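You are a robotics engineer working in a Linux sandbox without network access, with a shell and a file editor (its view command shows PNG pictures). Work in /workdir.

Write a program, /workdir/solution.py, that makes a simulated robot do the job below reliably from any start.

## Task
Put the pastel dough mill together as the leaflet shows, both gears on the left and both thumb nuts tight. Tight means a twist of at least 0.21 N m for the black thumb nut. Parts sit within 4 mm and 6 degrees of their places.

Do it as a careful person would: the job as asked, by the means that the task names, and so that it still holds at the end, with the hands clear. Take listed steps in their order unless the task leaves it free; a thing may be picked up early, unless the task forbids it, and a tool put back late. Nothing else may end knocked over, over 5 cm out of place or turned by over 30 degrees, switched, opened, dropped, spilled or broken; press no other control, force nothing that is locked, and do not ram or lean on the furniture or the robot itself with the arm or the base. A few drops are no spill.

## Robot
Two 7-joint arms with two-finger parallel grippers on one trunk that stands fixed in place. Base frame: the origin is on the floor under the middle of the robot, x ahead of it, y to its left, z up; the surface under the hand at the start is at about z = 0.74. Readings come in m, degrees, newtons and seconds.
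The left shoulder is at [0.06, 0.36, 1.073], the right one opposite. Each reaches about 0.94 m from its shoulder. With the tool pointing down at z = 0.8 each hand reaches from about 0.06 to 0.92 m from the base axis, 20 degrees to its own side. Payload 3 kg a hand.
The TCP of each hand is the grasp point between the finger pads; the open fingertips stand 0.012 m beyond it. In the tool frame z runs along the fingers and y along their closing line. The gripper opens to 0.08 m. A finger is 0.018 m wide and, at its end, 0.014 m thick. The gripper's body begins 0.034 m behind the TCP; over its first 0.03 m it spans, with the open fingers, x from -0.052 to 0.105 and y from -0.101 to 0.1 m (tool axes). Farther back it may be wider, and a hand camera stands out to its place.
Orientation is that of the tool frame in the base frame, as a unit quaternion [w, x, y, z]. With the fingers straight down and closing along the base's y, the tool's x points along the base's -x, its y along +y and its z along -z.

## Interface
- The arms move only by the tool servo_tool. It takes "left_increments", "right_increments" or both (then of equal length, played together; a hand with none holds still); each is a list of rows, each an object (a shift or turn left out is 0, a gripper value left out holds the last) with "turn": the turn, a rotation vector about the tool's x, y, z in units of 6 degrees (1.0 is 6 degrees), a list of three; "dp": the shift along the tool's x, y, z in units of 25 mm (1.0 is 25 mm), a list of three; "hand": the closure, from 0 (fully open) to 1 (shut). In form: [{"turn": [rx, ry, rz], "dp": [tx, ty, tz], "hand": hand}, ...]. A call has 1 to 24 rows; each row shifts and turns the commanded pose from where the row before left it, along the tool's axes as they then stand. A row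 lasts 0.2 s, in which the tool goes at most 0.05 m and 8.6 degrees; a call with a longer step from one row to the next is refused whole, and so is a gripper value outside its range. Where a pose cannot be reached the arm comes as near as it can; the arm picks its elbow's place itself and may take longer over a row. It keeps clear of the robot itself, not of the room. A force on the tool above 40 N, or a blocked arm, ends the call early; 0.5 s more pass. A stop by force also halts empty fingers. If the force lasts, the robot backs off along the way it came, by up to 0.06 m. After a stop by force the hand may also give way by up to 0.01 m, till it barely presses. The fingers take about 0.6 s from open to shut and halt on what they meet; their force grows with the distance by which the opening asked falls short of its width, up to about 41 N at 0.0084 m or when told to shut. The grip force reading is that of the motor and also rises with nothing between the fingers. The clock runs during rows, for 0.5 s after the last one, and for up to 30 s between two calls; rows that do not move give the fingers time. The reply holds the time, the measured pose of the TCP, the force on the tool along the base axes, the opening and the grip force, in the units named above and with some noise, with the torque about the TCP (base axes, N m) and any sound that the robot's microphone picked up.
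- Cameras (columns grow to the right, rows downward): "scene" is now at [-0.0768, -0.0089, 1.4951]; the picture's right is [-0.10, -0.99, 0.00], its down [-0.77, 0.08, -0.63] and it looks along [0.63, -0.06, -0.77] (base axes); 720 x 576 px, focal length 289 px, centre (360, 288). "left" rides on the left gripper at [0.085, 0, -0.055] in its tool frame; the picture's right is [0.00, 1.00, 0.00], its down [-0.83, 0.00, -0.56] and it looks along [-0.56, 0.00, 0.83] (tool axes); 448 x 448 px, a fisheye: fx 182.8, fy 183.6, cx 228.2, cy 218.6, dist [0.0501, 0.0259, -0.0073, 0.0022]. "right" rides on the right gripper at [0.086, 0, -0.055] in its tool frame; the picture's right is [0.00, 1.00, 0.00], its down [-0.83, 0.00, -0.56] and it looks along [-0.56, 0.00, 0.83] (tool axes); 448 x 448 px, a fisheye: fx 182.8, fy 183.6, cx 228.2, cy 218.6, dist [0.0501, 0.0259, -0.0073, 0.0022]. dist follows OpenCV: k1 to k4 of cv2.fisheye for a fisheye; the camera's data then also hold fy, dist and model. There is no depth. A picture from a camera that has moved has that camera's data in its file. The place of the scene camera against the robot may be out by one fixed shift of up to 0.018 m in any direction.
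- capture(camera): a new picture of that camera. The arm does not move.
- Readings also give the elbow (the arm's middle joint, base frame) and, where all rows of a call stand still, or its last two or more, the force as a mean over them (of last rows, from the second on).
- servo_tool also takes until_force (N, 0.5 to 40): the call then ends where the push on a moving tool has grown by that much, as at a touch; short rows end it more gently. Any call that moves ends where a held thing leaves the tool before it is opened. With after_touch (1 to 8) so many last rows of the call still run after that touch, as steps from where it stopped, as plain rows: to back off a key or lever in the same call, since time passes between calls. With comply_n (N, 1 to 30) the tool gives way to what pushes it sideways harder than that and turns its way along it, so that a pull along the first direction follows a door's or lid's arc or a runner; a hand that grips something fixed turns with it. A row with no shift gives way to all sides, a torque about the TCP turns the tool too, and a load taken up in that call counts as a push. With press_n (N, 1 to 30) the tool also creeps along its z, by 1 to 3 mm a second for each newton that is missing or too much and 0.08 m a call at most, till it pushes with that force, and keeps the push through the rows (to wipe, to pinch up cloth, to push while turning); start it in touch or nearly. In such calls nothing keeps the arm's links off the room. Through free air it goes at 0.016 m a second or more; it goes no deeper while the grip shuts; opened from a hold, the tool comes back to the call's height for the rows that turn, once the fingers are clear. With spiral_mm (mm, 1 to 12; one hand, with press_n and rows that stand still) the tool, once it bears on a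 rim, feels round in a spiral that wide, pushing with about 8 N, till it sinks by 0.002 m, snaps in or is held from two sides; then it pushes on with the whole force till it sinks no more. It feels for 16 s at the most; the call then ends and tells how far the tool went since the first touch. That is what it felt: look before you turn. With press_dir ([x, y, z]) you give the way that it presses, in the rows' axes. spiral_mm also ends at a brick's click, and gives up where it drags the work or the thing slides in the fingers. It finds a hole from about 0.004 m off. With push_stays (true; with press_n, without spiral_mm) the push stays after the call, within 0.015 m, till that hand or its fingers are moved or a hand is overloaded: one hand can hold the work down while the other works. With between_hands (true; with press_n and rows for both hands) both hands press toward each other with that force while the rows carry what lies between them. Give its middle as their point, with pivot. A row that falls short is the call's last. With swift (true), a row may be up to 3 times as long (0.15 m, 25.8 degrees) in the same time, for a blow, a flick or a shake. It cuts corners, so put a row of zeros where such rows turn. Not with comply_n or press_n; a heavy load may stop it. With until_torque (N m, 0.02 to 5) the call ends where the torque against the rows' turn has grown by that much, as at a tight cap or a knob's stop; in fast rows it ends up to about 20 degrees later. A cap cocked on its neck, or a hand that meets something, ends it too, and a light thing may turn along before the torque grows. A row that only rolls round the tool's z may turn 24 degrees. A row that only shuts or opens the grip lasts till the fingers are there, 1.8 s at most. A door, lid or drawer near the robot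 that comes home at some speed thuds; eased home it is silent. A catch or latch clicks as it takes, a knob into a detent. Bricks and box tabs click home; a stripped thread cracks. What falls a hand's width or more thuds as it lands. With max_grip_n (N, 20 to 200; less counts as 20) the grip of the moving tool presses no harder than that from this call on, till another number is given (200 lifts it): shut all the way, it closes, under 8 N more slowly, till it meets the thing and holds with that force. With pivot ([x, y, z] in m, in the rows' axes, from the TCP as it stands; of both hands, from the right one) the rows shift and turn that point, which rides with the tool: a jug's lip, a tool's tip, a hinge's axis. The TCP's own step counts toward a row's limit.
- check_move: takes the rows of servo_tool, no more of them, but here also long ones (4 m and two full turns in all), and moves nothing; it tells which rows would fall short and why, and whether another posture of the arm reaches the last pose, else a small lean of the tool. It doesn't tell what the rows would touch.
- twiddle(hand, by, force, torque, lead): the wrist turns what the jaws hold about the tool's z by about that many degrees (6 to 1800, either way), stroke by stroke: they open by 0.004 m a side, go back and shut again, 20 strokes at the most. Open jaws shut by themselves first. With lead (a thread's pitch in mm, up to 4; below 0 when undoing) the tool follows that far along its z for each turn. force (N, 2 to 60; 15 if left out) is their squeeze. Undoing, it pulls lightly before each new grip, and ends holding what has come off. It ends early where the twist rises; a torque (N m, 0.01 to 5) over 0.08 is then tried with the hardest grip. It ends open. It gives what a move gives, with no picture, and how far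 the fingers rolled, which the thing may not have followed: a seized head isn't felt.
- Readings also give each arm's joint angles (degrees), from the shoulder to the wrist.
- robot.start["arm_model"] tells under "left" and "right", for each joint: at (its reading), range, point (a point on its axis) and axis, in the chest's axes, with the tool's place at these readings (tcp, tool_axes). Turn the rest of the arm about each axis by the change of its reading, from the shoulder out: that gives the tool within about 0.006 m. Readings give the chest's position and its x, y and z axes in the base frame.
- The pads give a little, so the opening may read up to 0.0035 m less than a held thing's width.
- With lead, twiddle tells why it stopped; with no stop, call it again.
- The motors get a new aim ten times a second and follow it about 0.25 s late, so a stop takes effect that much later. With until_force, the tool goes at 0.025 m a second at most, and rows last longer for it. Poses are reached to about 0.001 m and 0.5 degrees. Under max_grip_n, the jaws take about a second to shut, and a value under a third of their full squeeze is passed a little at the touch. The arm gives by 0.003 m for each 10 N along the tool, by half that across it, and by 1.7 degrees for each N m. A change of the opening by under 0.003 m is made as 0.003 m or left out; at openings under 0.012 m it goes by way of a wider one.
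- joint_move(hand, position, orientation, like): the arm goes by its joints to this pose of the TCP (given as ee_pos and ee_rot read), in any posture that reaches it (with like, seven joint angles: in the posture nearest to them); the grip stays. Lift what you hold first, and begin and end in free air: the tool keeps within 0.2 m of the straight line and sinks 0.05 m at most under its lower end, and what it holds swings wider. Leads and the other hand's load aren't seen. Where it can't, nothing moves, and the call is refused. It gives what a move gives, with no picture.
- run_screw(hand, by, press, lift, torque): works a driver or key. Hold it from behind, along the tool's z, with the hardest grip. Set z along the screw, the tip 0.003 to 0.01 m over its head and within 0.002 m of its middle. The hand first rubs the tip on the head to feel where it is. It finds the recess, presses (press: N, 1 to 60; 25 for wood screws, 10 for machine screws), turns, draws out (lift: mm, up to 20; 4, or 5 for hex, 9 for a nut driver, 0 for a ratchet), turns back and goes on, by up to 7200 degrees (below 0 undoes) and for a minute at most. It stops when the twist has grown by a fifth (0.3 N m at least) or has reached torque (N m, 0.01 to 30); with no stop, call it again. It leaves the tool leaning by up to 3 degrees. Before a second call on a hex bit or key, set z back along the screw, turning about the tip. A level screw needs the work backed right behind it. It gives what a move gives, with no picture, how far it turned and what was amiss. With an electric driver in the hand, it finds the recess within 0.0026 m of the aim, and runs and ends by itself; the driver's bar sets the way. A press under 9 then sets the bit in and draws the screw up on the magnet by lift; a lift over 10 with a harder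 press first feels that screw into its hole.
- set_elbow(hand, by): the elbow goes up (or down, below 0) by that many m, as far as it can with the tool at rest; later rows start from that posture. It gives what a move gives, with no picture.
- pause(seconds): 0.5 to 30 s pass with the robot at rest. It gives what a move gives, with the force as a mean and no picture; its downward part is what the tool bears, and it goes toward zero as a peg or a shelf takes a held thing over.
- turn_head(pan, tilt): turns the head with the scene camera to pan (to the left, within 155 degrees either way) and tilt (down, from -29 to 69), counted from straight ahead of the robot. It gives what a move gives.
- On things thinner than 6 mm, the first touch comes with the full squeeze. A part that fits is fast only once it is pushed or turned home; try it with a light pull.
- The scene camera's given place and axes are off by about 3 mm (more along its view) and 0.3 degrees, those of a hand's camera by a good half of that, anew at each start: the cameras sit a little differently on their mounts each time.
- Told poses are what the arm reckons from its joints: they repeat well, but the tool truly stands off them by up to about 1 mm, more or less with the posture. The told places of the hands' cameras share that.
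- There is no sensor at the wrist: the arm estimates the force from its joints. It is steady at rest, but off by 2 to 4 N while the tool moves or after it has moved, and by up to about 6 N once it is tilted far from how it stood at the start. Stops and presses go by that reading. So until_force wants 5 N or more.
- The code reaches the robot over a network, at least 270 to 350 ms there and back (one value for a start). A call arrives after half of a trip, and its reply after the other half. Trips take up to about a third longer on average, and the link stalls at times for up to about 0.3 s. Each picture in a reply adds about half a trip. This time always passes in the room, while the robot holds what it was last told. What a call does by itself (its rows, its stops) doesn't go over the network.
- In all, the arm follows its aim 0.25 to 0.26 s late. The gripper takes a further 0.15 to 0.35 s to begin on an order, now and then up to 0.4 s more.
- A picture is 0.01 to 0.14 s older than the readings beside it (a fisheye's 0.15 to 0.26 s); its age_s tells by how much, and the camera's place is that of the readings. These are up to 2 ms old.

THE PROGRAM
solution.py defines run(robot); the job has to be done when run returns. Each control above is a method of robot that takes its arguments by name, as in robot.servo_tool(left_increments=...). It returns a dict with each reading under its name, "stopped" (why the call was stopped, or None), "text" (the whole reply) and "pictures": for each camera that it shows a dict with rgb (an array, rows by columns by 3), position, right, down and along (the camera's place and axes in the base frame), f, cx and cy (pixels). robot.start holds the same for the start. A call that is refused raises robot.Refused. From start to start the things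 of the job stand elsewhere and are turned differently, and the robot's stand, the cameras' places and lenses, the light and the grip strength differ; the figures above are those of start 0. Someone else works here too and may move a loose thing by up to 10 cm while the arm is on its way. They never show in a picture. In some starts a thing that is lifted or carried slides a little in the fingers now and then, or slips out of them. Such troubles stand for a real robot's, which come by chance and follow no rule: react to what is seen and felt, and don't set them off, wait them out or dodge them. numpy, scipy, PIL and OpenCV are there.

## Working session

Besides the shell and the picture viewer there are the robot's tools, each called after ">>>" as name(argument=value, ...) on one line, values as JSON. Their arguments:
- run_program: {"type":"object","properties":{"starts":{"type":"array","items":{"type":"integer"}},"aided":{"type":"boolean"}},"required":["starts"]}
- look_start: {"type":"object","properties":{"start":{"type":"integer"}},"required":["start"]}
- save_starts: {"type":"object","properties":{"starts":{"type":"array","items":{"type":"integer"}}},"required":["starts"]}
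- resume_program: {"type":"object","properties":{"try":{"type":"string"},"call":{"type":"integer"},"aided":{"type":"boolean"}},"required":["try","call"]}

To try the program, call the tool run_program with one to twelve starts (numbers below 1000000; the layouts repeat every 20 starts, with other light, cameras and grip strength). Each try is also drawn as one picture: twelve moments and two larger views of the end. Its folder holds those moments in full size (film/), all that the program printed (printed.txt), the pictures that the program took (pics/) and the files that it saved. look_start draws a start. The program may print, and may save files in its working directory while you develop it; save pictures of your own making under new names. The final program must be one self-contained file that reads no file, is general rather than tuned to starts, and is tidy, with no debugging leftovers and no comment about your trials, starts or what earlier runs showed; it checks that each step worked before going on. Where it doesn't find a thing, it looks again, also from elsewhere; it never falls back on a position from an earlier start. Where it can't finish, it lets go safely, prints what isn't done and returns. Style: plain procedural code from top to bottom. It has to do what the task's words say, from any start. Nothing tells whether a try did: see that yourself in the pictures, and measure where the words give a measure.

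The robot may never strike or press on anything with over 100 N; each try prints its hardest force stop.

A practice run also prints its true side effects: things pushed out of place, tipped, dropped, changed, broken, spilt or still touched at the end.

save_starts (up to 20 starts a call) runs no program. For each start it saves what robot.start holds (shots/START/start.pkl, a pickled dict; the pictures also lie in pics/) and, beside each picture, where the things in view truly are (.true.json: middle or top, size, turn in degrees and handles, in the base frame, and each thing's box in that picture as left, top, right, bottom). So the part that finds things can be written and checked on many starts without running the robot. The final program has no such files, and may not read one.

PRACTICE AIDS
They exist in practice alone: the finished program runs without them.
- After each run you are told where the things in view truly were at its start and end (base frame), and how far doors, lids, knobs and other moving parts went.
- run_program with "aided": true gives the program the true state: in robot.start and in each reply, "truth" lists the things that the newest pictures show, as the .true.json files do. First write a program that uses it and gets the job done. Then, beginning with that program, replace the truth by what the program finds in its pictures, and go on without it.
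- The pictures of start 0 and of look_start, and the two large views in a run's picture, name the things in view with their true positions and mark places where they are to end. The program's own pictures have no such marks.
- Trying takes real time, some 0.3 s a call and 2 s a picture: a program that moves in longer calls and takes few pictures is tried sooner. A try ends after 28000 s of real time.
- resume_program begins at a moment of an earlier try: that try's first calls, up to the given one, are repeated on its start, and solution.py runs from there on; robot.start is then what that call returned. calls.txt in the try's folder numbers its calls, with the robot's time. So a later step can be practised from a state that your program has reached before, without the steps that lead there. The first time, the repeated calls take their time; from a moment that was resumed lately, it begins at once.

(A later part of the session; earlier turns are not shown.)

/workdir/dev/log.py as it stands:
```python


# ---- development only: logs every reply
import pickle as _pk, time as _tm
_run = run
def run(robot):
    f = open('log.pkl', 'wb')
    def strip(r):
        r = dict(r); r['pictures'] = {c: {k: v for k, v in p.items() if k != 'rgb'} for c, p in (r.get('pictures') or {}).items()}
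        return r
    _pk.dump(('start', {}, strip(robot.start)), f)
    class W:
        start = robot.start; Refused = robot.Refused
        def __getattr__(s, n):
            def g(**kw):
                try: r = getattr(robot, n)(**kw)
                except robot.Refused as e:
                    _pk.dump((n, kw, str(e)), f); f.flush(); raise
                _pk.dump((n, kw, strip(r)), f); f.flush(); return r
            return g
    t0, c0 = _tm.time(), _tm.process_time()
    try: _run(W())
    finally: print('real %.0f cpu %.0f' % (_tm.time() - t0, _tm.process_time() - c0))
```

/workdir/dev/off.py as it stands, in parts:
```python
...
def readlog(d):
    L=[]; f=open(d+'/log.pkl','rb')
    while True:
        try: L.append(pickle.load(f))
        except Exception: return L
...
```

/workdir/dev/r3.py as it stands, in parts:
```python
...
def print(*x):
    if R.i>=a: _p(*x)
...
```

```bash
cd /workdir
cat runs/064_start38/story.txt | head -20; ls runs/064_start38 runs/064_start38/film | head -40; cat dev/touch.py; cat dev/mkresume.py
```

```text
186 drop 1,75,133 up-0.0,-0.0,1.0
226 bottom bearing 145,-60,1 up-0.0,-0.0,1.0 True w21/21 ln0
256 drop 49,-69,172 up-0.0,0.0,1.0
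308 !! no bottom bearing could be got hold of as it lay
348 bottom bearing 80,-63,24 up-0.0,0.7,-0.8 False w36/36 ln29
387 bottom bearing 182,-350,22 up-0.0,0.0,-1.0 False w21/21 ln28
424 bottom bearing 142,-439,18 up1.0,-0.0,-0.0 False w21/21 ln50
464 bottom bearing 102,-550,0 up-0.0,0.0,1.0 True w21/21 ln0
553 !! the hand wheel roller slipped out of the fingers
658 !! the hand wheel roller sits askew
737 !! the hand wheel roller sits askew
821 !! the hand wheel roller sits askew
905 !! the hand wheel roller sits askew
991 !! the hand wheel roller sits askew
1075 !! the hand wheel roller sits askew
1144 !! the hand wheel roller sits askew
1219 !! the hand wheel roller sits askew
1288 !! the hand wheel roller sits askew
1364 !! the hand wheel roller sits askew
1447 !! the hand wheel roller sits askew
runs/064_start38:
calls.txt
film
film.png
log.pkl
pics
printed.txt
solution.py
story.txt

runs/064_start38/film:
00_0s.png
01_55s.png
02_115s.png
03_193s.png
04_306s.png
05_481s.png
06_737s.png
07_911s.png
08_1127s.png
09_1387s.png
10_1710s.png
11_2083s.png
exec(open('/workdir/dev/off.py').read())
L=readlog(sys.argv[1]); rd={}
for i,(n,kw,r) in enumerate(L):
    if isinstance(r,str): continue
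    rd.update(r); t=rd['clock']
    if n=='servo_tool' and any(float(a)<=t<=float(b) for a,b in zip(sys.argv[2::2],sys.argv[3::2])):
        h='left' if 'left_increments' in kw else 'right'; T=toolT(rd,h)
        print(i,'%.0f'%t,h[0],len(kw[h+'_increments']),T[:3,3].round(),'y',T[:3,1].round(2),'z',T[:3,2].round(2),'w%.0f'%(rd[h+'_width']*1e3),np.round(rd[h+'_wrist_force']),(r['stopped'] or '')[:90])
    if r.get('truth') and len(sys.argv)>2 and float(sys.argv[2])<=t<=float(sys.argv[-1]):
        s=str([(x['name'],np.round(x['centre'],3).tolist(),x.get('yaw'),x.get('tilt')) for x in r['truth'] if x['name'] in('top plate','wooden rest')])
        if s!=rd.get('s') and len(s)>70: rd['s']=s; print('    ',round(t),s)
"""harness that goes on from a call of a logged run with the present code: dev/mkresume.py dir call steps"""
exec(open('/workdir/dev/replay.py').read())
import base64,zlib
d='/workdir/'+sys.argv[1]; os.chdir('/tmp'); own(d); n=int(sys.argv[2]); quiet(d,n+1)
def plain(t): return {k:(v.tolist() if isinstance(v,np.ndarray) else float(v) if isinstance(v,np.floating) else v) for k,v in vars(t).items()}
st=dict(things=[plain(t) for t in S.things],missing=[plain(t) for t in S.missing],held=S.held and plain(S.held),mount={h:T.tolist() for h,T in S.mount.items()},
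        table=S.table.tolist(),tone={h:t.tolist() for h,t in S.table_tone.items()},shut=dict(S.shut),angles={h+'_joint angles':list(R.start[h+'_joint angles']) for h in SIDE})
open('/workdir/dev/h_state.py','w').write('''

# ---- development only: goes on from the middle of an earlier try
_ST = %r
def _thing(d): return SimpleNamespace(**{k: np.array(v) if isinstance(v, list) else v for k, v in d.items()})
def _at(T):
    A = inv(S.frame.pose) @ T
    return '%%.0f,%%.0f,%%.0f up%%.1f,%%.1f,%%.1f' %% (*A[:3, 3], *A[2, :3])
_pick = pick_up
def pick_up(part, plan):
    print('  ', part.kind[:5], _at(plan.pose), 'fit' if plan.then else 'move w%%.0f/%%.0f ln%%.0f' %% (plan.width, plan.span, angle(-Z, (plan.pose @ plan.grasp)[:3, 2])))
    _pick(part, plan)
def run(robot):
    class V:
        start = dict(robot.start, **_ST['angles']); Refused = robot.Refused
        def __getattr__(self, n): return getattr(robot, n)
    S.robot, S.read, S.held = V(), dict(robot.pause(seconds=0.5)), _ST['held'] and _thing(_ST['held'])
    S.things, S.missing = [_thing(t) for t in _ST['things']], [_thing(t) for t in _ST['missing']]
    for t in S.missing: t.losses = max(t.losses, t.pose is not None)
    S.frame, S.table, S.rays, S.shut, S.barred, S.misses = S.things[0], np.array(_ST['table']), {}, _ST['shut'], [], []
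    S.mount = {h: np.array(T) for h, T in _ST['mount'].items()}
    S.table_tone = {h: np.array(t, np.float32) for h, t in _ST['tone'].items()}
    done = sum(t.seated for t in S.things)
    for each in STEPS[done:done + %s]:
        ok = do_step(each); print(each.kind, ok)
        if not ok: break
    wind_up()
'''%(st,sys.argv[3]))
print('seated',sum(t.seated for t in S.things),'missing',[t.kind for t in S.missing],'held',S.held and S.held.kind)
```

View /workdir/runs/064_start38/film.png

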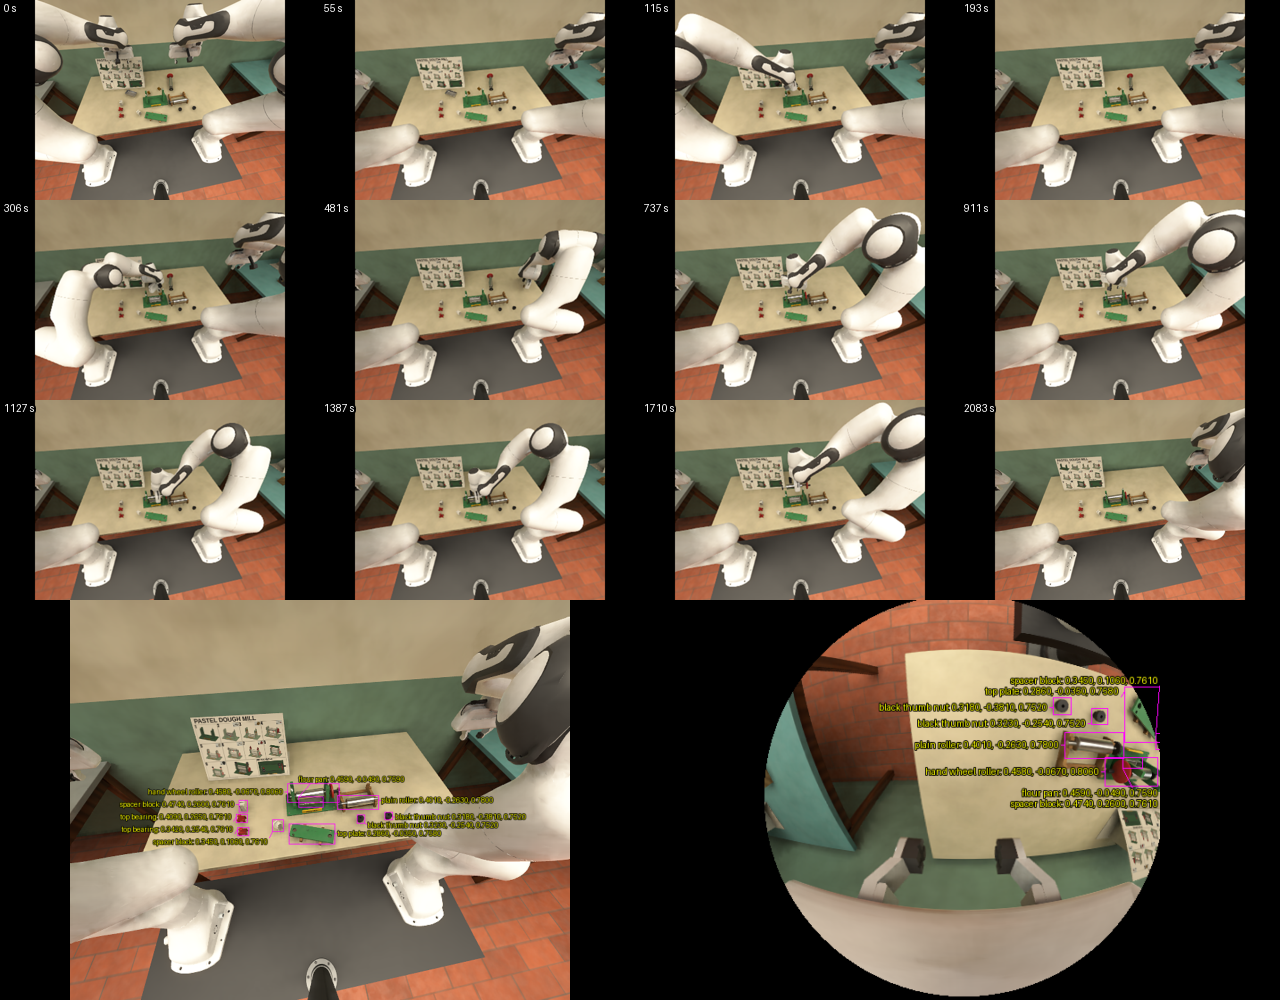

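```bash
cd /workdir; cat > /tmp/q.py <<'E'
exec(open('/workdir/dev/off.py').read())
L=readlog(sys.argv[1]); rd={}; last={}
for i,(n,kw,r) in enumerate(L):
    if isinstance(r,str): continue
    rd.update(r); t=rd['clock']
    if t>float(sys.argv[2]): break
    for x in r.get('truth') or []:
        if x['name'] in sys.argv[3:]:
            s=str({k:(np.round(v,3).tolist() if k in('centre',) else v) for k,v in x.items() if k not in('box','size','name','handles','boxes','pictures')})
            key=(x['name'],tuple(np.round(x['centre'][:2],1)))
            if last.get(key)!=s[:90] and x['centre'][2]<0.83: last[key]=s[:90]; print(i,round(t),x['name'],s[:200])
E
timeout 200 python3 /tmp/q.py runs/064_start38 670 "bottom bearing" "hand wheel roller" | tail -50; ls runs/064_start38/pics | grep png | sed -n '1,400p' | tr '\n' ' ' | cut -c1-2500
```

```text
0 0 bottom bearing {'centre': [0.603, -0.11, 0.751], 'yaw': 123.0, 'tilt': 0, 'foot_top_z': [0.74, 0.762]}
0 0 bottom bearing {'centre': [0.565, 0.002, 0.751], 'yaw': -71.0, 'tilt': 0, 'foot_top_z': [0.74, 0.762]}
0 0 hand wheel roller {'centre': [0.676, -0.247, 0.769], 'yaw': -9.0, 'tilt': 4, 'foot_top_z': [0.725, 0.812]}
73 186 bottom bearing {'centre': [0.458, 0.025, 0.791], 'yaw': 90.0, 'tilt': 0, 'foot_top_z': [0.78, 0.802]}
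100 256 bottom bearing {'centre': [0.517, -0.125, 0.759], 'yaw': -143.0, 'tilt': 0, 'foot_top_z': [0.748, 0.77]}
114 301 bottom bearing {'centre': [0.516, -0.125, 0.759], 'yaw': -143.0, 'tilt': 1, 'foot_top_z': [0.748, 0.77]}
115 306 bottom bearing {'centre': [0.531, -0.116, 0.755], 'yaw': -164.0, 'tilt': 44, 'foot_top_z': [0.74, 0.771]}
143 380 bottom bearing {'centre': [0.64, -0.4, 0.78], 'yaw': 91.0, 'tilt': 2, 'foot_top_z': [0.768, 0.791]}
145 383 bottom bearing {'centre': [0.64, -0.4, 0.755], 'yaw': 91.0, 'tilt': 3, 'foot_top_z': [0.744, 0.767]}
146 385 bottom bearing {'centre': [0.64, -0.4, 0.751], 'yaw': 91.0, 'tilt': 2, 'foot_top_z': [0.74, 0.763]}
147 387 bottom bearing {'centre': [0.64, -0.4, 0.751], 'yaw': 91.0, 'tilt': 0, 'foot_top_z': [0.74, 0.762]}
162 417 bottom bearing {'centre': [0.599, -0.504, 0.789], 'yaw': 180.0, 'tilt': 78, 'foot_top_z': [0.769, 0.809]}
164 420 bottom bearing {'centre': [0.601, -0.504, 0.764], 'yaw': -180.0, 'tilt': 78, 'foot_top_z': [0.744, 0.784]}
165 422 bottom bearing {'centre': [0.6, -0.504, 0.76], 'yaw': -180.0, 'tilt': 78, 'foot_top_z': [0.74, 0.78]}
166 424 bottom bearing {'centre': [0.6, -0.498, 0.758], 'yaw': -180.0, 'tilt': 90, 'foot_top_z': [0.74, 0.776]}
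178 447 bottom bearing {'centre': [0.6, -0.498, 0.758], 'yaw': 180.0, 'tilt': 90, 'foot_top_z': [0.74, 0.776]}
180 447 bottom bearing {'centre': [0.6, -0.497, 0.758], 'yaw': 180.0, 'tilt': 90, 'foot_top_z': [0.74, 0.776]}
181 455 bottom bearing {'centre': [0.568, -0.583, 0.785], 'yaw': -51.0, 'tilt': 160, 'foot_top_z': [0.768, 0.801]}
182 458 bottom bearing {'centre': [0.56, -0.6, 0.781], 'yaw': -31.0, 'tilt': 174, 'foot_top_z': [0.768, 0.794]}
183 460 bottom bearing {'centre': [0.56, -0.599, 0.758], 'yaw': -31.0, 'tilt': 174, 'foot_top_z': [0.745, 0.771]}
184 462 bottom bearing {'centre': [0.561, -0.6, 0.753], 'yaw': -30.0, 'tilt': 174, 'foot_top_z': [0.74, 0.766]}
185 464 bottom bearing {'centre': [0.561, -0.599, 0.751], 'yaw': -30.0, 'tilt': 180, 'foot_top_z': [0.74, 0.762]}
196 485 bottom bearing {'centre': [0.561, -0.6, 0.751], 'yaw': -30.0, 'tilt': 180, 'foot_top_z': [0.74, 0.762]}
209 509 bottom bearing {'centre': [0.458, -0.125, 0.791], 'yaw': 90.0, 'tilt': 180, 'foot_top_z': [0.78, 0.802]}
228 553 hand wheel roller {'centre': [0.671, -0.183, 0.769], 'yaw': -10.0, 'tilt': 86, 'foot_top_z': [0.723, 0.815]}
229 554 hand wheel roller {'centre': [0.659, -0.233, 0.769], 'yaw': -18.0, 'tilt': 17, 'foot_top_z': [0.717, 0.821]}
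230 556 hand wheel roller {'centre': [0.658, -0.235, 0.769], 'yaw': -18.0, 'tilt': 20, 'foot_top_z': [0.716, 0.822]}
247 598 hand wheel roller {'centre': [0.658, -0.234, 0.769], 'yaw': -18.0, 'tilt': 19, 'foot_top_z': [0.716, 0.821]}
252 611 hand wheel roller {'centre': [0.458, -0.066, 0.828], 'yaw': -90.0, 'tilt': 19, 'foot_top_z': [0.783, 0.873]}
253 612 hand wheel roller {'centre': [0.457, -0.066, 0.818], 'yaw': -90.0, 'tilt': 19, 'foot_top_z': [0.774, 0.863]}
254 612 hand wheel roller {'centre': [0.458, -0.066, 0.818], 'yaw': -90.0, 'tilt': 19, 'foot_top_z': [0.774, 0.863]}
255 614 hand wheel roller {'centre': [0.457, -0.068, 0.814], 'yaw': -90.0, 'tilt': 19, 'foot_top_z': [0.769, 0.859]}
256 616 hand wheel roller {'centre': [0.459, -0.067, 0.811], 'yaw': -90.0, 'tilt': 19, 'foot_top_z': [0.767, 0.856]}
257 619 hand wheel roller {'centre': [0.458, -0.067, 0.806], 'yaw': -90.0, 'tilt': 19, 'foot_top_z': [0.757, 0.855]}
258 620 hand wheel roller {'centre': [0.458, -0.068, 0.818], 'yaw': -90.0, 'tilt': 19, 'foot_top_z': [0.769, 0.866]}
260 622 hand wheel roller {'centre': [0.458, -0.067, 0.814], 'yaw': -90.0, 'tilt': 18, 'foot_top_z': [0.77, 0.858]}
261 623 hand wheel roller {'centre': [0.458, -0.067, 0.811], 'yaw': -90.0, 'tilt': 19, 'foot_top_z': [0.767, 0.856]}
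262 626 bottom bearing {'centre': [0.458, 0.025, 0.791], 'yaw': 89.0, 'tilt': 0, 'foot_top_z': [0.78, 0.802]}
262 626 hand wheel roller {'centre': [0.458, -0.066, 0.806], 'yaw': -90.0, 'tilt': 18, 'foot_top_z': [0.758, 0.854]}
266 631 bottom bearing {'centre': [0.458, -0.126, 0.791], 'yaw': 90.0, 'tilt': 180, 'foot_top_z': [0.78, 0.802]}
266 631 hand wheel roller {'centre': [0.458, -0.069, 0.811], 'yaw': -90.0, 'tilt': 18, 'foot_top_z': [0.764, 0.858]}
267 633 hand wheel roller {'centre': [0.458, -0.069, 0.807], 'yaw': -90.0, 'tilt': 18, 'foot_top_z': [0.757, 0.856]}
268 635 hand wheel roller {'centre': [0.458, -0.069, 0.819], 'yaw': -90.0, 'tilt': 18, 'foot_top_z': [0.769, 0.868]}
269 635 hand wheel roller {'centre': [0.458, -0.069, 0.818], 'yaw': -90.0, 'tilt': 18, 'foot_top_z': [0.769, 0.867]}
270 637 hand wheel roller {'centre': [0.458, -0.065, 0.814], 'yaw': -90.0, 'tilt': 18, 'foot_top_z': [0.767, 0.86]}
271 638 hand wheel roller {'centre': [0.458, -0.065, 0.812], 'yaw': -90.0, 'tilt': 18, 'foot_top_z': [0.766, 0.858]}
272 641 bottom bearing {'centre': [0.458, -0.125, 0.791], 'yaw': 90.0, 'tilt': 180, 'foot_top_z': [0.78, 0.802]}
272 641 bottom bearing {'centre': [0.458, 0.025, 0.791], 'yaw': 90.0, 'tilt': 0, 'foot_top_z': [0.78, 0.802]}
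272 641 hand wheel roller {'centre': [0.458, -0.065, 0.806], 'yaw': -90.0, 'tilt': 18, 'foot_top_z': [0.757, 0.854]}
273 643 hand wheel roller {'centre': [0.458, -0.064, 0.806], 'yaw': -90.0, 'tilt': 18, 'foot_top_z': [0.757, 0.854]}
000_left.png 000_right.png 000_scene.png 004_left.png 006_left.png 009_left.png 013_right.png 016_right.png 018_right.png 021_right.png 023_right.png 028_right.png 033_left.png 035_left.png 040_left.png 044_left.png 048_left.png 056_left.png 060_left.png 065_left.png 072_left.png 075_left.png 078_left.png 081_left.png 085_left.png 092_left.png 1001_right.png 1007_right.png 1009_right.png 1013_right.png 1018_right.png 101_right.png 1023_right.png 1028_right.png 1033_right.png 1039_right.png 1042_right.png 1044_right.png 1048_right.png 104_right.png 1051_right.png 1057_right.png 1059_right.png 1063_right.png 1068_right.png 106_right.png 1076_right.png 1078_right.png 1080_right.png 109_right.png 111_right.png 113_right.png 117_right.png 120_right.png 127_right.png 132_right.png 134_right.png 137_right.png 155_right.png 157_right.png 159_right.png 166_right.png 169_right.png 176_right.png 187_right.png 190_right.png 197_right.png 208_right.png 211_right.png 217_right.png 227_right.png 230_right.png 237_right.png 240_right.png 243_right.png 252_right.png 254_right.png 256_right.png 259_right.png 263_right.png 269_right.png 274_right.png 277_right.png 279_right.png 282_right.png 285_right.png 292_right.png 294_right.png 298_right.png 303_right.png 309_right.png 314_right.png 320_right.png 322_right.png 324_right.png 329_right.png 332_right.png 338_right.png 340_right.png 345_right.png 350_right.png 355_right.png 363_right.png 365_right.png 368_right.png 372_right.png 375_right.png 381_right.png 383_right.png 387_right.png 393_right.png 398_right.png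 403_right.png 409_right.png 411_right.png 414_right.png 418_right.png 421_right.png 427_right.png 429_right.png 433_right.png 439_right.png 444_right.png 449_right.png 455_right.png 457_right.png 459_right.png 464_right.png 467_right.png 473_right.png 475_right.png 479_right.png 486_right.png 492_right.png 497_right.png 503_right.png 505_right.png 507_right.png 511_right.png 514_right.png 521_right.png 523_right.png 527_right.png 532_right.png 537_right.png 542_right.png 548_right.png 551_right.png 553_right.png 557_right.png 560_right.png 566_right.png 568_right.png 572_right.png 577_right.png 584_right.png 586_right.png 588_right.png 592_right.png 595_right.png 601_right.png 603_right.png 607_right.png 613_right.png 618_right.png 624_right.png 626_right.png 628_right.png 632_right.png 635_right.png 641_right.png 643_right.png 648_right.png 653_right.png 659_right.png 661_right.png 663_right.png 667_right.png 670_ri
```

```bash
cd /workdir; cat src/f_stock.py; grep -n "def right_way_round" -A22 src/c_matching.py
```

```text
# ---------------------------------------------------------------- keeping track of things

STOCK = ['top plate', 'hand wheel roller', 'plain roller', 'roller rest', 'flour pan'] + [
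    kind for kind in ('thumb nut', 'top bearing', 'bottom bearing', 'spacer block') for _ in range(2)]
FIXTURES = ('frame', 'leaflet', 'plate rest', 'roller rest')
LOOKOUTS = (('left', 420, 300), ('left', 680, 300), ('left', 680, 0),
            ('right', 680, -300), ('right', 420, -300), ('right', 420, 0))


def new_thing(kind, pose=None):
    return SimpleNamespace(kind=kind, pose=pose, seated=False, moves=0, losses=0)


def without(things, thing):
    return [other for other in things if other is not thing]


def all_of(kind):
    """The things of a kind that lie about."""
    return [thing for thing in S.things if thing.kind == kind and not thing.seated]


def gap(thing, other):
    a, b = (carry(each.pose, cloud(each.kind, 12.0))[:, :2] for each in (thing, other))
    return norm(a[:, None] - b).min()


def nut_on_its_side(thing):
    return thing.kind == 'thumb nut' and abs(thing.pose[2, 2]) < 0.95


def pass_mark(kind):
    return {'frame': 0.56, 'thumb nut': 0.5, 'top bearing': 0.5, 'bottom bearing': 0.5}.get(kind, 0.42)


def allowance(thing):
    """A thing that was lost and found again more than once is hard to see, so a lower grade will do for it."""
    return 0.09 * np.clip(thing.losses - 1, 0, 2)


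def survey(yaw):
    """Views of the whole table."""
    return [look_from(hand, shift(x, y, 310) @ turn(-yaw * SIDE[hand] * Z) @ DOWN) for hand, x, y in LOOKOUTS]


def nearer_hand(place):
    return min(SIDE, key=lambda hand: abs(polar(hand, shift(*place) @ DOWN)[0] - 540))


def look_round(hand, place, height):
    """Views of a place from three sides."""
    radius, bearing = polar(hand, shift(*place) @ DOWN)[:2]
    rolls = np.array([110, 0, -110]) * np.copysign(1, polar(hand, tool(hand))[2])
    return [look_from(hand, from_polar(hand, np.clip(radius, 400, 720), bearing, roll, height)) for roll in rolls]


def table_spots():
    spots = grid((600, 0), (500, 800), 4)
    return spots[on_table(spots, 12)]


def find_leaflet(views):
    """Gives how well the best guess for the leaflet behind the frame agrees with the views, and that guess."""
    views, spots = among(views, [S.frame]), table_spots()
    poses = guesses('leaflet', views, spots[spots[:, 0] > S.frame.pose[0, 3]], False, 3)
    return max([(0, None)] + [(colour_merit('leaflet', views, T), T) for T in poses], key=lambda guess: guess[0])


def find_workplace():
    """Finds the table, the frame and the leaflet, and checks the hand cameras against the frame. Gives the views."""
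    views, frame = [], S.frame
    for yaw in (0, 70):
        views += survey(yaw)
        S.table = find_table(views)
        near = [blank_surroundings(view) for view in views]
        mark, frame.pose = best_match('frame', guesses('frame', near, grid((550, 0), 220, 5), False, 3), near)
        merit, leaflet = find_leaflet(views) if mark > pass_mark('frame') else (0, None)
        if merit > 0.8:
            break
    if mark <= pass_mark('frame'):
        raise Setback('the frame is nowhere to be seen')
    S.things = [frame] + [new_thing('leaflet', leaflet)] * bool(merit > 0.5)
    for hand in ('right', 'left'):
        for x, y, z, yaw in ((-30, 0, 230, 0), (0, 10, 190, -100), (10, -20, 210, 60)):
            views.append(look_from(hand, frame.pose @ shift(x, y * SIDE[hand], z) @ turn(yaw * SIDE[hand] * Z) @ DOWN))
    frame.pose = fit('frame', frame.pose, views, FLAT, (8, 6, 4, 3, 2))
    frame.pose = fit('frame', frame.pose, views, FLAT, (8, 6, 4, 3, 2, 2, 1.5, 1.5, 1.5), mounts=True)
    return views


def in_sight(thing, views):
    points = carry(thing.pose, np.vstack(list(marks(thing.kind).values())))
    sights = [(view['free'], *project(view, points)) for view in views]
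    return any(np.mean(distance < np.minimum(lookup(free, pixels), 330)) > 0.8 for free, pixels, distance in sights)


def lose(thing):
    thing.losses += 1
    S.things = without(S.things, thing)
    S.missing.append(thing)


def recheck(views, target=None):
    """Fits the target and the loose things in sight anew. Those that are no longer there go missing."""
    all_there = True
    for thing in S.things:
        if thing.seated or thing.kind in FIXTURES or not (thing is target or in_sight(thing, views)):
            continue
        between = among(views, without(S.things, thing))
        if thing is target or in_sight(thing, between):
            centre = carry(thing.pose, middle(thing.kind))
            yaws = (0, 36, -36, 72, -72) if thing.kind in BLOCKS or nut_on_its_side(thing) else (0,)
            mark, pose = best_match(thing.kind, [spun(thing.pose, centre, yaw) for yaw in yaws], between)
            if mark > pass_mark(thing.kind) - allowance(thing):
                thing.pose = pose
            else:
                lose(thing)
                all_there = False
    return all_there


def locate(thing, views, spots):
    """The grade and the pose of the best match for a thing. Once lost, it may lie in any way, on other things too,
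    or it may have fallen into a seat."""
    kind, fallen, poses = thing.kind, thing.losses > 0, []
    if fallen:
        tops = spots + height_map(S.things, 0)[map_cells(spots)][:, None] * Z
        spots = np.vstack([spots, tops[tops[:, 2] > 0]])
        poses = [thing.pose] + [S.frame.pose @ step.seat for step in STEPS if step.kind == kind]
    mark, pose = best_match(kind, guesses(kind, views, spots, fallen, 3) + poses, views)
    if fallen and pass_mark(kind) - 0.12 < mark < 0.6:
        leaning = leaning_match(kind, pose, views)
        if leaning[0] > max(mark, pass_mark(kind)) + 0.05:
            return leaning
    return mark, pose


def search(views):
    """Looks for the missing things in these views."""
    views = among([blank_surroundings(view) for view in views], S.things)
    spots = table_spots()
    spots = spots[height_map(all_of('leaflet'), 8)[map_cells(spots)] == 0]
    for thing in sorted(S.missing, key=lambda thing: STOCK.index(thing.kind)):
        mark, pose = locate(thing, views, spots)
        if mark > pass_mark(thing.kind):
            thing.pose, found = right_way_round(thing, pose, views), [thing]
            if thing.kind == 'top plate' and abs(pose[2, 3] - 14) < 2 and not all_of('plate rest'):
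                found.append(new_thing('plate rest', shift(z=-14) @ pose))
            S.missing, S.things, views = without(S.missing, thing), S.things + found, among(views, found)


def refit_rests(views):
    """The wooden rests are light, so a part that fell or slid may have shifted them."""
    for rest in all_of('plate rest') + all_of('roller rest'):
        between = among(views, without(S.things, rest))
        mark, pose = best_match(rest.kind, [rest.pose, climb(rest.kind, between, rest.pose, 100)], between)
        if mark > max(pass_mark(rest.kind), grade(rest.kind, rest.pose, between) + 0.1):
            rest.pose = pose


def take_stock():
    """Looks for the missing things: round where they were last, then all over the table."""
    for thing in S.missing:
        if thing.pose is not None and any(thing is other for other in S.missing):
            place = carry(thing.pose, middle(thing.kind))
            views = look_round(nearer_hand(place), place, 190)
            recheck(views)
            search(views)
            refit_rests(views)
    for yaw in (70, 0):
        if any(thing.kind not in FIXTURES for thing in S.missing):
            views = survey(yaw)
            recheck(views)
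            search(views)
289:def right_way_round(thing, T, views):
290-    """A pan that may have fallen has much the same outline whichever way it faces, so its floor has to tell."""
291-    if thing.kind != 'flour pan' or not thing.losses:
292-        return T
293-    poses = T, fit(thing.kind, T @ shift(z=22) @ turn(180 * X), views, LOOSE)
294-    return max(poses, key=lambda pose: floor_evidence(pose, views))
```

```bash
cd /workdir; cat src/c_matching.py; sed -n 1,228p src/a_shapes.py | grep -n "bearing" 
```

```text
# ---------------------------------------------------------------- matching shapes to pictures

LOOSE = (20, 20, 20, 20, 20, 20)
LEVEL = (20, 20, 0.5, 0.02, 0.02, 20)
FLAT = (20, 20, 0.05, 0.02, 0.02, 20)


def edge_points(view, kind, T):
    """The edge points of a shape in a view: places, pixels, normals, and pixels per mm along the normals."""
    eye = camera(view)[:3, 3]
    stride = max(1.5 * norm(eye - carry(T, middle(kind))) / view['lens']['f'], len(creases(kind)) / 1500, 1)
    points, ways = outline(kind, carry(inv(T), eye), round(stride))
    points, ways = carry(T, points), ways @ T[:3, :3].T
    pixels, distance = project(view, points)
    seen = distance < lookup(view['free'], pixels) + 1
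    points, ways, pixels = points[seen], ways[seen], pixels[seen]
    slopes = (project(view, points[:, None] + 0.1 * np.eye(3))[0] - pixels[:, None]) * 10
    along = np.einsum('nk,nkd->nd', ways, slopes)
    normals = along[:, ::-1] * (-1, 1) / (norm(along)[:, None] + 1e-9)
    return points, pixels, normals, np.einsum('nkd,nd->nk', slopes, normals)


def edge_profiles(view, pixels, normals, reach):
    """Steps along the normals, and at each step how steep an edge of the picture lies there and just where."""
    steps = np.arange(-reach - 0.75, reach + 0.76, 0.25)
    profile = np.zeros((len(pixels), len(steps), 3), np.float32)
    for aside in (-0.7, 0.7) if len(pixels) else ():
        at = (pixels + aside * normals[:, ::-1] * (-1, 1))[:, None] + steps[:, None] * normals[:, None]
        profile += cv2.remap(view['rgb'], at.astype(np.float32), None, cv2.INTER_CUBIC) / 2
    slope = norm(profile[:, 4:] - profile[:, :-4])
    before, here, after = slope[:, :-2], slope[:, 1:-1], slope[:, 2:]
    between = np.clip(0.5 * (before - after) / np.minimum(before + after - 2 * here, -1e-6), -1, 1)
    return here * ((here >= before) & (here > after)), steps[3:-3] + 0.25 * between


def clarity(slope):
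    return np.clip((slope - 2.5) / 7, 0, 1)


def nearest_edges(view, pixels, normals, reach):
    """How far along each normal the picture has an edge, and how clear that edge is, from 0 to 1."""
    slopes, offsets = edge_profiles(view, pixels, normals, reach)
    best = np.arange(len(pixels)), (np.sqrt(slopes) * np.exp(-0.5 * (offsets / (0.6 * reach)) ** 2)).argmax(1)
    return offsets[best], clarity(slopes[best])


def edge_matches(view, pixels, normals):
    offset, clear = nearest_edges(view, pixels, normals, 1.5)
    return clear * np.exp(-(offset / 0.8) ** 2)


def pixel_rates(points, slopes, about):
    """How far edge points move in the picture for each mm along and each degree about the axes of a pose."""
    return np.c_[slopes @ about[:3, :3], np.radians(np.cross(points - about[:3, 3], slopes) @ about[:3, :3])]


def nudged(T, step, about):
    return about @ shift(*step[:3]) @ turn(step[3:6]) @ inv(about) @ T


def spun(T, centre, yaw):
    return nudged(T, yaw * np.eye(6)[5], shift(*centre))


def sweep(kind, T, views, spans, about=None):
    """Tries all small moves within spans, along and about the axes of about. Takes the one that meets most edges."""
    about = shift(*carry(T, middle(kind))) if about is None else about
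    moves = np.array(list(product(*[np.linspace(-span, span, 15) if span else [0] for span in spans])), np.float32)
    merit = -norm(moves / (np.array(spans) + 1e-9))
    for view in views:
        points, pixels, normals, slopes = (a[::1 + len(a) // 300] for a in edge_points(view, kind, T))
        if len(points) > 10:
            offsets = moves @ pixel_rates(points, slopes, about).T.astype(np.float32)
            reach = min(np.ceil(np.abs(offsets).max()) + 2, 30)
            edges = np.sqrt(np.clip(edge_profiles(view, pixels, normals, reach)[0] - 2.5, 0, 25) / 25)
            edges = cv2.filter2D(edges, -1, np.exp(-np.linspace(-2, 2, 17) ** 2 * 150 / (50 + reach ** 2))[None])
            columns = np.clip((offsets + reach) * 4 + 0.5, 0, edges.shape[1] - 1).astype(np.int32)
            merit = merit + np.minimum(edges, 1)[np.arange(len(points)), columns].sum(1)
    return nudged(T, moves[merit.argmax()].astype(float), about)


def fit(kind, T, views, spread, reaches=(3, 2, 1.5, 1.5), about=None, mounts=False):
    """Moves a shape till its edges lie on those in the views. spread tells how far it may shift along and turn
    about the axes of the pose about. With mounts, the cameras' seats on the hands are corrected too."""
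    about = shift(*carry(T, middle(kind))) if about is None else about
    firmness = 1 / np.r_[spread, [2, 2, 2, 0.3, 0.3, 0.3] * 2] ** 2
    moved = np.zeros(18)
    for reach in reaches:
        matrix, pull = np.diag(firmness), -firmness * moved
        for view in views:
            points, pixels, normals, slopes = edge_points(view, kind, T)
            offset, clear = nearest_edges(view, pixels, normals, reach)
            seat = -pixel_rates(points, slopes, camera(view)) * mounts
            left = view['hand'] == 'left'
            rates = np.c_[pixel_rates(points, slopes, about), seat * left, seat * (not left)]
            weighted = rates.T * clear / (1 + (offset / (0.3 * reach)) ** 2)
            matrix, pull = matrix + weighted @ rates, pull + weighted @ offset
        step = np.linalg.solve(matrix, pull)
        moved += step
        T = nudged(T, step, about)
        for hand, k in (('left', 6), ('right', 12)) if mounts else ():
            S.mount[hand] = S.mount[hand] @ shift(*step[k:k + 3]) @ turn(step[k + 3:k + 6])
    return T


def grades(kind, T, views):
    """How well a shape at T matches the views, each from 0 to 1: its colours, its edges, the edges seen on it."""
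    sums = np.zeros((4, 2))
    for view in views:
        depth, colours = render(view, seen_solids(kind), T)
        x, y, w, h = cv2.boundingRect((depth < view['free']).astype(np.uint8))
        if w < 2 or h < 2:
            continue
        corner = np.maximum((x - 5, y - 5), 0)
        window = np.s_[corner[1]:y + h + 5, corner[0]:x + w + 5]
        depth, colours, free, maps = depth[window], colours[window], view['free'][window], view['colours'][window]
        for colour in np.unique(colours[depth < free]):
            mask = ((depth < free) & (colours == colour)).astype(np.uint8)
            rim = (grow(mask, 4) > grow(mask, 1)) & (depth == FAR) & (free > grow(depth * mask, 4))
            for k, values in enumerate((maps[..., colour][mask > 0], maps[..., colour][rim])):
                sums[k] += np.array([np.nansum(values), np.sum(values >= 0)]) * (0.1 if colour == STEEL else 1)
        _, pixels, normals, _ = edge_points(view, kind, T)
        sums[2] += np.sum(edge_matches(view, pixels, normals)), len(pixels)
        drawn = np.zeros(depth.shape, np.uint8)
        drawn[tuple(lookup(np.dstack(np.indices(depth.shape)), pixels - corner).T)] = 1
        slope = np.hypot(*[norm(cv2.Sobel(view['rgb'][window], -1, i, 1 - i)) / 8 for i in (0, 1)])
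        slope = np.clip(slope - 2.5, 0, 12) * grow((depth < free).astype(np.uint8), 1)
        sums[3] += np.sum(slope * cv2.dilate(drawn, np.ones((3, 3)))), np.sum(slope)
    on, around, edges, explained = sums[:, 0] / (sums[:, 1] + (20, 5, 10, 200))
    return np.array([on - around, edges, explained])


def grade(kind, T, views):
    return grades(kind, T, views) @ (0.4, 0.45, 0.15)


@lru_cache(None)
def marks(kind):
    """Some points just under the surface of a shape for each of its colours, the most telling colour first."""
    if kind == 'leaflet':
        foot = np.r_[np.linspace(-204, 204, 16), [-204, 204] * 4][:, None] * X
        return {PALE: foot + 5 * Y, BARE: np.r_[foot[:16] + (0, -10, 8), foot[16:] * 1.09]}
    found = {}
    for colour, axis, lo, hi in sorted(seen_solids(kind), key=lambda solid: solid[0]):
        inset = np.minimum((hi - lo) * 0.3, 2)
        found.setdefault(colour, []).append(skin((colour, axis, lo + inset, hi - inset), 3))
    chosen = {}
    for colour, groups in found.items():
        points = np.vstack(groups)
        gaps, chosen[colour] = norm(points - points.mean(0)), []
        for _ in range(48 // len(found)):
            chosen[colour].append(points[gaps.argmax()])
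            gaps = np.minimum(gaps, norm(points - chosen[colour][-1]))
    return {colour: np.array(points) for colour, points in chosen.items()}


def resting(kind, T):
    """The pose T moved up or down till the shape stands on the table."""
    return shift(z=-carry(T, cloud(kind, 4.0))[:, 2].min()) @ T


@lru_cache(None)
def ways_to_lie(kind, fallen):
    """The poses in which a thing can lie, apart from its yaw and its place on the table."""
    on_end, on_side, on_head = turn(90 * Y), turn(90 * X), turn(180 * Y)
    turns = {'bottom bearing': [on_end, on_side, on_head],
             'spacer block': [on_end, on_side],
             'top bearing': [on_end, on_side, turn(125 * Y), turn(100 * X), on_head],
             'thumb nut': [on_side, turn(68 * X), on_head],
             'flour pan': [on_end, on_side, on_head]}.get(kind, []) * fallen
    if kind == 'leaflet':
        return [shift(z=5) @ turn(61 * X)]
    return [resting(kind, T) for T in [turn(-4.3 * (kind == 'hand wheel roller') * Y)] + turns]


def ways_to_be_propped(kind, fallen):
    """The poses in which a long part can lie on its rest, or with one end or one side on something."""
    heights = {'top plate': [14], 'plain roller': [40], 'hand wheel roller': [40]}.get(kind, [])
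    tilts = {'top plate': [7 * Y, 14 * X], 'flour pan': [10 * Y, 22 * Y, 14 * X, 28 * X, 44 * X]}.get(kind, [])
    tilts += [7 * Y, -11 * Y, 16 * Y, -20 * Y] * (kind in ROLLERS)
    return [shift(z=height) for height in heights] + [resting(kind, turn(tilt)) for tilt in tilts * fallen]


def colour_merit(kind, views, poses):
    """For an array of poses, how well the colours in the views agree with a shape there."""
    groups = marks(kind)
    points = np.vstack(list(groups.values()))
    placed = points @ np.swapaxes(poses[..., :3, :3], -1, -2) + poses[..., None, :3, 3]
    seen = agreement(views, placed, np.repeat(list(groups), len(points) // len(groups)))
    return seen.reshape(seen.shape[:-1] + (len(groups), -1)).mean(-1).prod(-1)


def climb(kind, views, T, size):
    """Slides and turns a shape to where its colours agree best."""
    for step in (12, 8, 6, 4, 4, 3, 2, 2, 1, 1)[3 * (size < 100):]:
        centre = shift(*carry(T, middle(kind)))
        turned = [centre @ turn(yaw * step * 60 / size * Z) @ inv(centre) @ T for yaw in (0, -1, 1, -2, 2)]
        poses = np.array([shift(x * step, y * step) @ A for x, y, A in product((0, -1, 1), (0, -1, 1), turned)])
        T = poses[colour_merit(kind, views, poses).argmax()]
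    return T


def guesses(kind, views, spots, fallen, count):
    """The likeliest poses of a thing by its colours alone. spots are places on which it may lie."""
    colour, anchor = next((c, (p.min(0) + p.max(0)) / 2) for c, p in marks(kind).items())
    size = extent(kind)
    yaws = {'frame': np.arange(-24, 25, 4), 'leaflet': np.arange(-130, -49, 5)}
    yaws = yaws.get(kind, np.arange(0, 360, 6 if size > 100 else 20))
    found = []
    for lying in ways_to_lie(kind, fallen) + ways_to_be_propped(kind, fallen):
        lying = shift(*-carry(lying, anchor)[:2]) @ lying
        likely = agreement(views, spots + carry(lying, anchor), colour)
        if kind == 'leaflet':
            likely *= agreement(views, spots - 20 * X, BARE) > 0.5
        places = spots[likely > max(0.35, 0.5 * likely.max())]
        if not len(places):
            continue
        places = places[np.random.default_rng(0).permutation(len(places))[:1000 if kind == 'frame' else 250]]
        poses = np.array([shift(*place) for place in places])[:, None] @ [turn(yaw * Z) @ lying for yaw in yaws]
        poses, kept = poses.reshape(-1, 4, 4), []
        for T in poses[np.argsort(-colour_merit(kind, views, poses))[:200]]:
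            if len(kept) < count and all(apart(kind, T, other) > 0.15 * size for other in kept):
                kept.append(T)
        found += [climb(kind, views, T, size) for T in kept]
    merits = [colour_merit(kind, views, T) for T in found]
    return [T for T, merit in zip(found, merits) if merit > 0.7 * max(merits)]


def alike(kind):
    """The turns of a shape that leave it as it was."""
    if kind == 'thumb nut':
        return [turn(yaw * Z) for yaw in range(0, 360, 15)]
    if kind in ('frame', 'leaflet') + ROLLERS:
        return [np.eye(4)]
    turns = [np.eye(4), turn(180 * Z)]
    return turns + [T @ shift(z=42) @ turn(180 * X) for T in turns if kind == 'spacer block']


def apart(kind, A, B):
    """How far the points of a shape at pose A lie from their like at pose B."""
    points = np.vstack(list(marks(kind).values()))
    if kind in ROLLERS:
        points = points * X
    return min(norm(carry(A @ T, points) - carry(B, points)).max() for T in alike(kind))


def settle(kind, T, views):
    """Fits a shape that lies on something level, from up to some mm off."""
    T = sweep(kind, T, views, (9, 9, 0, 0, 0, min(20, 1200 / extent(kind))))
    return fit(kind, T, views, FLAT)


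def best_match(kind, poses, views):
    """The grade and the pose of the best fit that starts from one of these poses. A slant has to be clearly better."""
    if not poses:
        return 0, None
    T = max([settle(kind, T, views) for T in poses],
            key=lambda T: grade(kind, T, views) - 0.05 * (extent(kind) > 100 and np.abs(T[2, :3]).max() < 0.995))
    if kind == 'frame':
        return grade(kind, T, views), T
    level = fit(kind, T, views, LEVEL, (1.5, 1.5))
    tipped = fit(kind, T, views, LOOSE, (4, 3, 2, 2, 1.5, 1.5))
    if grade(kind, tipped, views) > grade(kind, level, views) + (0 if kind in ROLLERS else 0.05):
        level = tipped
    return grade(kind, level, views), level


def leaning_match(kind, T, views):
    """The grade and the pose of the best fit near T, for a part that may lean on something at any slant."""
    mark, spread = grade(kind, T, views), np.repeat([min(extent(kind) / 15, 6), min(1200 / extent(kind), 15)], 3)
    for step in np.random.default_rng(len(views)).normal(0, spread, (80, 6)):
        pose = fit(kind, nudged(T, step, shift(*carry(T, middle(kind)))), views, LOOSE, (8, 6, 4, 3, 2, 1.5))
        mark, T = max((mark, T), (grade(kind, pose, views), pose), key=lambda match: match[0])
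    return mark, T


def floor_evidence(T, views):
    """Above 0 if the edges of the pan's floor show where its pose T would have them, below 0 if they don't."""
    total = 0
    for view in views:
        points, pixels, normals, _ = edge_points(view, 'flour pan', T)
        floor = (np.abs(carry(inv(T), points) - Z) < (53, 26, 0.2)).all(1)
        total += np.sum(edge_matches(view, pixels[floor], normals[floor]) - 0.36)
    return total


def right_way_round(thing, T, views):
    """A pan that may have fallen has much the same outline whichever way it faces, so its floor has to tell."""
    if thing.kind != 'flour pan' or not thing.losses:
        return T
    poses = T, fit(thing.kind, T @ shift(z=22) @ turn(180 * X), views, LOOSE)
    return max(poses, key=lambda pose: floor_evidence(pose, views))
103:    'bottom bearing': block(GOLD, 22, (0, 15.5)),
105:    'top bearing': block(RED, 22, (6.5, 22)) + [rod(RED, 2, (22, 43), 7)],
114:BLOCKS = ('bottom bearing', 'spacer block', 'top bearing')
```

```bash
cd /workdir; cat dev/replay.py dev/off.py dev/state.py
```

```text
"""replay(dir, hooks): runs the code that made a log against its logged replies"""
exec(open('/workdir/dev/off.py').read())
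class Done(BaseException): pass
class Fake:
    class Refused(Exception): pass
    def __init__(s,d,stop=None):
        s.L,s.P=withpics(d); s.start=s.L[0][2]; s.i=0; s.stop=stop
    def __getattr__(s,n):
        def g(**kw):
            s.i+=1
            if s.i>=len(s.L) or (s.stop and s.i>=s.stop): raise Done('end')
            m,k,r=s.L[s.i]
            if m!=n: raise Done('diverged at %d: %s vs logged %s'%(s.i,n,m))
            if isinstance(r,str): raise s.Refused(r)
            if s.i in s.P:
                h=k['camera']; r=dict(r,pictures={h:dict(r['pictures'][h],rgb=cv2.imread(s.P[s.i])[...,::-1])})
            return r
        return g
def wrap(name,after=None,before=None):
    f=globals()[name]
    def g(*a,**k):
        if before: before(*a,**k)
        r=f(*a,**k)
        if after: after(r,*a,**k)
        return r
    globals()[name]=g
def replay(d,stop=None):
    global R
    R=Fake(d,stop)
    try: run(R)
    except Done as e: print(e)
def own(d):
    exec(open(d+'/solution.py').read().replace(open('/workdir/dev/log.py').read(),''),globals())
def six(T): return np.r_[T[:3,3],turn_of(T)].round(1)
def quiet(d,stop=None):
    import io,contextlib
    with contextlib.redirect_stdout(io.StringIO()): replay(d,stop)
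def at(d,t):
    for i,(n,k,r) in enumerate(readlog(d)):
        if not isinstance(r,str) and r.get('clock',0)>=t: return i
import os
os.environ['OMP_NUM_THREADS']=os.environ['OPENBLAS_NUM_THREADS']='1'
"""offline helpers"""
import sys,pickle,json,glob,os,time
_src=''.join(open(f).read() for f in sorted(glob.glob('/workdir/src/[a-y]_*.py')))
_fn='/tmp/sol%d.py'%(len(_src)); open(_fn,'w').write(_src)
exec(compile(_src,_fn,'exec'))
np.set_printoptions(precision=2,suppress=True,linewidth=200)
def reset():
    S.rays={}; S.table_tone={}; S.mount={h:np.eye(4) for h in('left','right')}; S.things=[]; S.table=None; S.barred=[]; S.misses=[]; S.shut={}
reset()
def toolT(r,h):
    q=r[h+'_ee_rot']; T=shift(*(np.array(r[h+'_ee_pos'])*1000-TABLE)); T[:3,:3]=Rotation.from_quat([*q[1:],q[0]]).as_matrix(); return T
def oldview(path,h):
    d=pickle.load(open(path,'rb')); return make_view(h,d['pic'],toolT(d['r'],h),d['r'][h+'_width']*1000)
def truepose(t):
    k=t['name']; c=np.array(t['centre'])*1000-TABLE; y=t['yaw']
    if k in('bottom bearing','spacer block','top bearing'): return k,shift(c[0],c[1],0)@turn((y+90)*Z)
    if k=='black thumb nut': return 'thumb nut',shift(c[0],c[1],0)
    if k=='top plate': return k,shift(c[0],c[1],14)@turn(y*Z)
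    if k=='wooden rest': return 'plate rest',shift(c[0],c[1],0)@turn(y*Z)
    if k=='plain roller': return k,shift(*c)@turn(y*Z)@shift(6.5)
    if k=='hand wheel roller': return k,shift(*c)@turn(y*Z)@turn(-t['tilt']*Y)@shift(-17)
    if k=='leaflet': return k,shift(c[0],c[1],0)@turn(y*Z)@shift(0,-97,5)@turn(61*X)
    return k,shift(c[0],c[1],0)@turn(y*Z)
def tile(ims,nc,out):
    ims=list(ims)
    while len(ims)%nc: ims.append(ims[0]*0)
    cv2.imwrite(out,np.vstack([np.hstack(ims[i:i+nc]) for i in range(0,len(ims),nc)]))
def overlay(v,items,crop=None,size=448):
    im=np.clip(255*(v['lens']['rgb'][...,::-1]/220.)**0.8,0,255).astype(np.uint8)
    c,h=np.array([228.,218]),224
    if crop is not None:
        p,d=project(v,crop[0][None].astype(float)); c=p[0]; h=max(12,crop[1]*183/d[0])
    s=size/2/h; A=np.array([[-s,0,size/2+s*c[0]],[0,-s,size/2+s*c[1]]])
    im=cv2.warpAffine(im,A,(size,size),flags=cv2.INTER_CUBIC)
    for k,T in items:
        for p in edge_points(v,k,T)[1]@A[:,:2].T+A[:,2]: cv2.circle(im,(int(p[0]*16),int(p[1]*16)),10,(255,0,0),-1,cv2.LINE_AA,4)
    return im
def cmap(v):
    pal=np.array([[0,200,0],[0,0,255],[0,220,255],[255,0,255],[255,255,255],[30,100,170]],np.float32)
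    return np.clip(np.nan_to_num(v['colours'][...,:6])@pal*(v['free']>50)[...,None],0,255).astype(np.uint8)[::-1,::-1]
def desc(T): return f"{T[:3,3].round(1)} yaw {np.degrees(np.arctan2(T[1,0],T[0,0])):.1f} up {T[2,:3].round(2)}"
def readlog(d):
    L=[]; f=open(d+'/log.pkl','rb')
    while True:
        try: L.append(pickle.load(f))
        except Exception: return L
def withpics(d):
    """log entries with rgb filled in lazily: returns log and dict index->png path"""
    L=readlog(d); files=sorted(glob.glob(d+'/pics/*.png'),key=lambda p:int(os.path.basename(p).split('_')[0])); files=[p for p in files if not os.path.basename(p).startswith('000')]
    idx=[i for i,(n,kw,r) in enumerate(L) if i and not isinstance(r,str) and r.get('pictures')]
    if len(files)==len(idx)+2: return L,dict(zip(idx,files[2:]))
    return L,dict(zip(idx,files))
def logviews(d,only=None):
    L,P=withpics(d); rd={}; out=[]; S.mount={h:inv(toolT(L[0][2],h))@told_pose(L[0][2]['pictures'][h]) for h in SIDE}
    for i,(n,kw,r) in enumerate(L):
        if isinstance(r,str): continue
        rd.update(r)
        if i in P and (only is None or not out or i in only):
            h=kw['camera']; pic=dict(r['pictures'][h],rgb=cv2.imread(P[i])[...,::-1])
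            v=make_view(h,pic,toolT(rd,h),rd[h+'_width']*1000); v['truth']=r.get('truth'); v['call']=i; out.append(v)
    return out
def alltruth(V):
    seen={}
    for v in V:
        for t in v['truth'] or []:
            k,T=truepose(t)
            if not any(k==a and norm(T[:3,3]-B[:3,3])<8 for a,B in seen.values()): seen[len(seen)]=(k,T)
    return list(seen.values())
"""saves the program's state at a time of a logged run: dev/state.py dir t name"""
exec(open('/workdir/dev/replay.py').read())
d=sys.argv[1]; os.chdir('/tmp'); d='/workdir/'+d; own(d); last=[]
wrap('look',lambda v,h: last.append(v))
quiet(d,at(d,float(sys.argv[2]))+1)
st={k:v for k,v in vars(S).items() if k!='robot'}
pickle.dump((st,last[-6:]),open('/tmp/st_%s.pkl'%sys.argv[3],'wb'))
for t in S.things+S.missing:
    if not t.seated and t.pose is not None: print(t.kind,desc(t.pose),'| rel',(inv(S.frame.pose)@t.pose)[:3,3].round())
```

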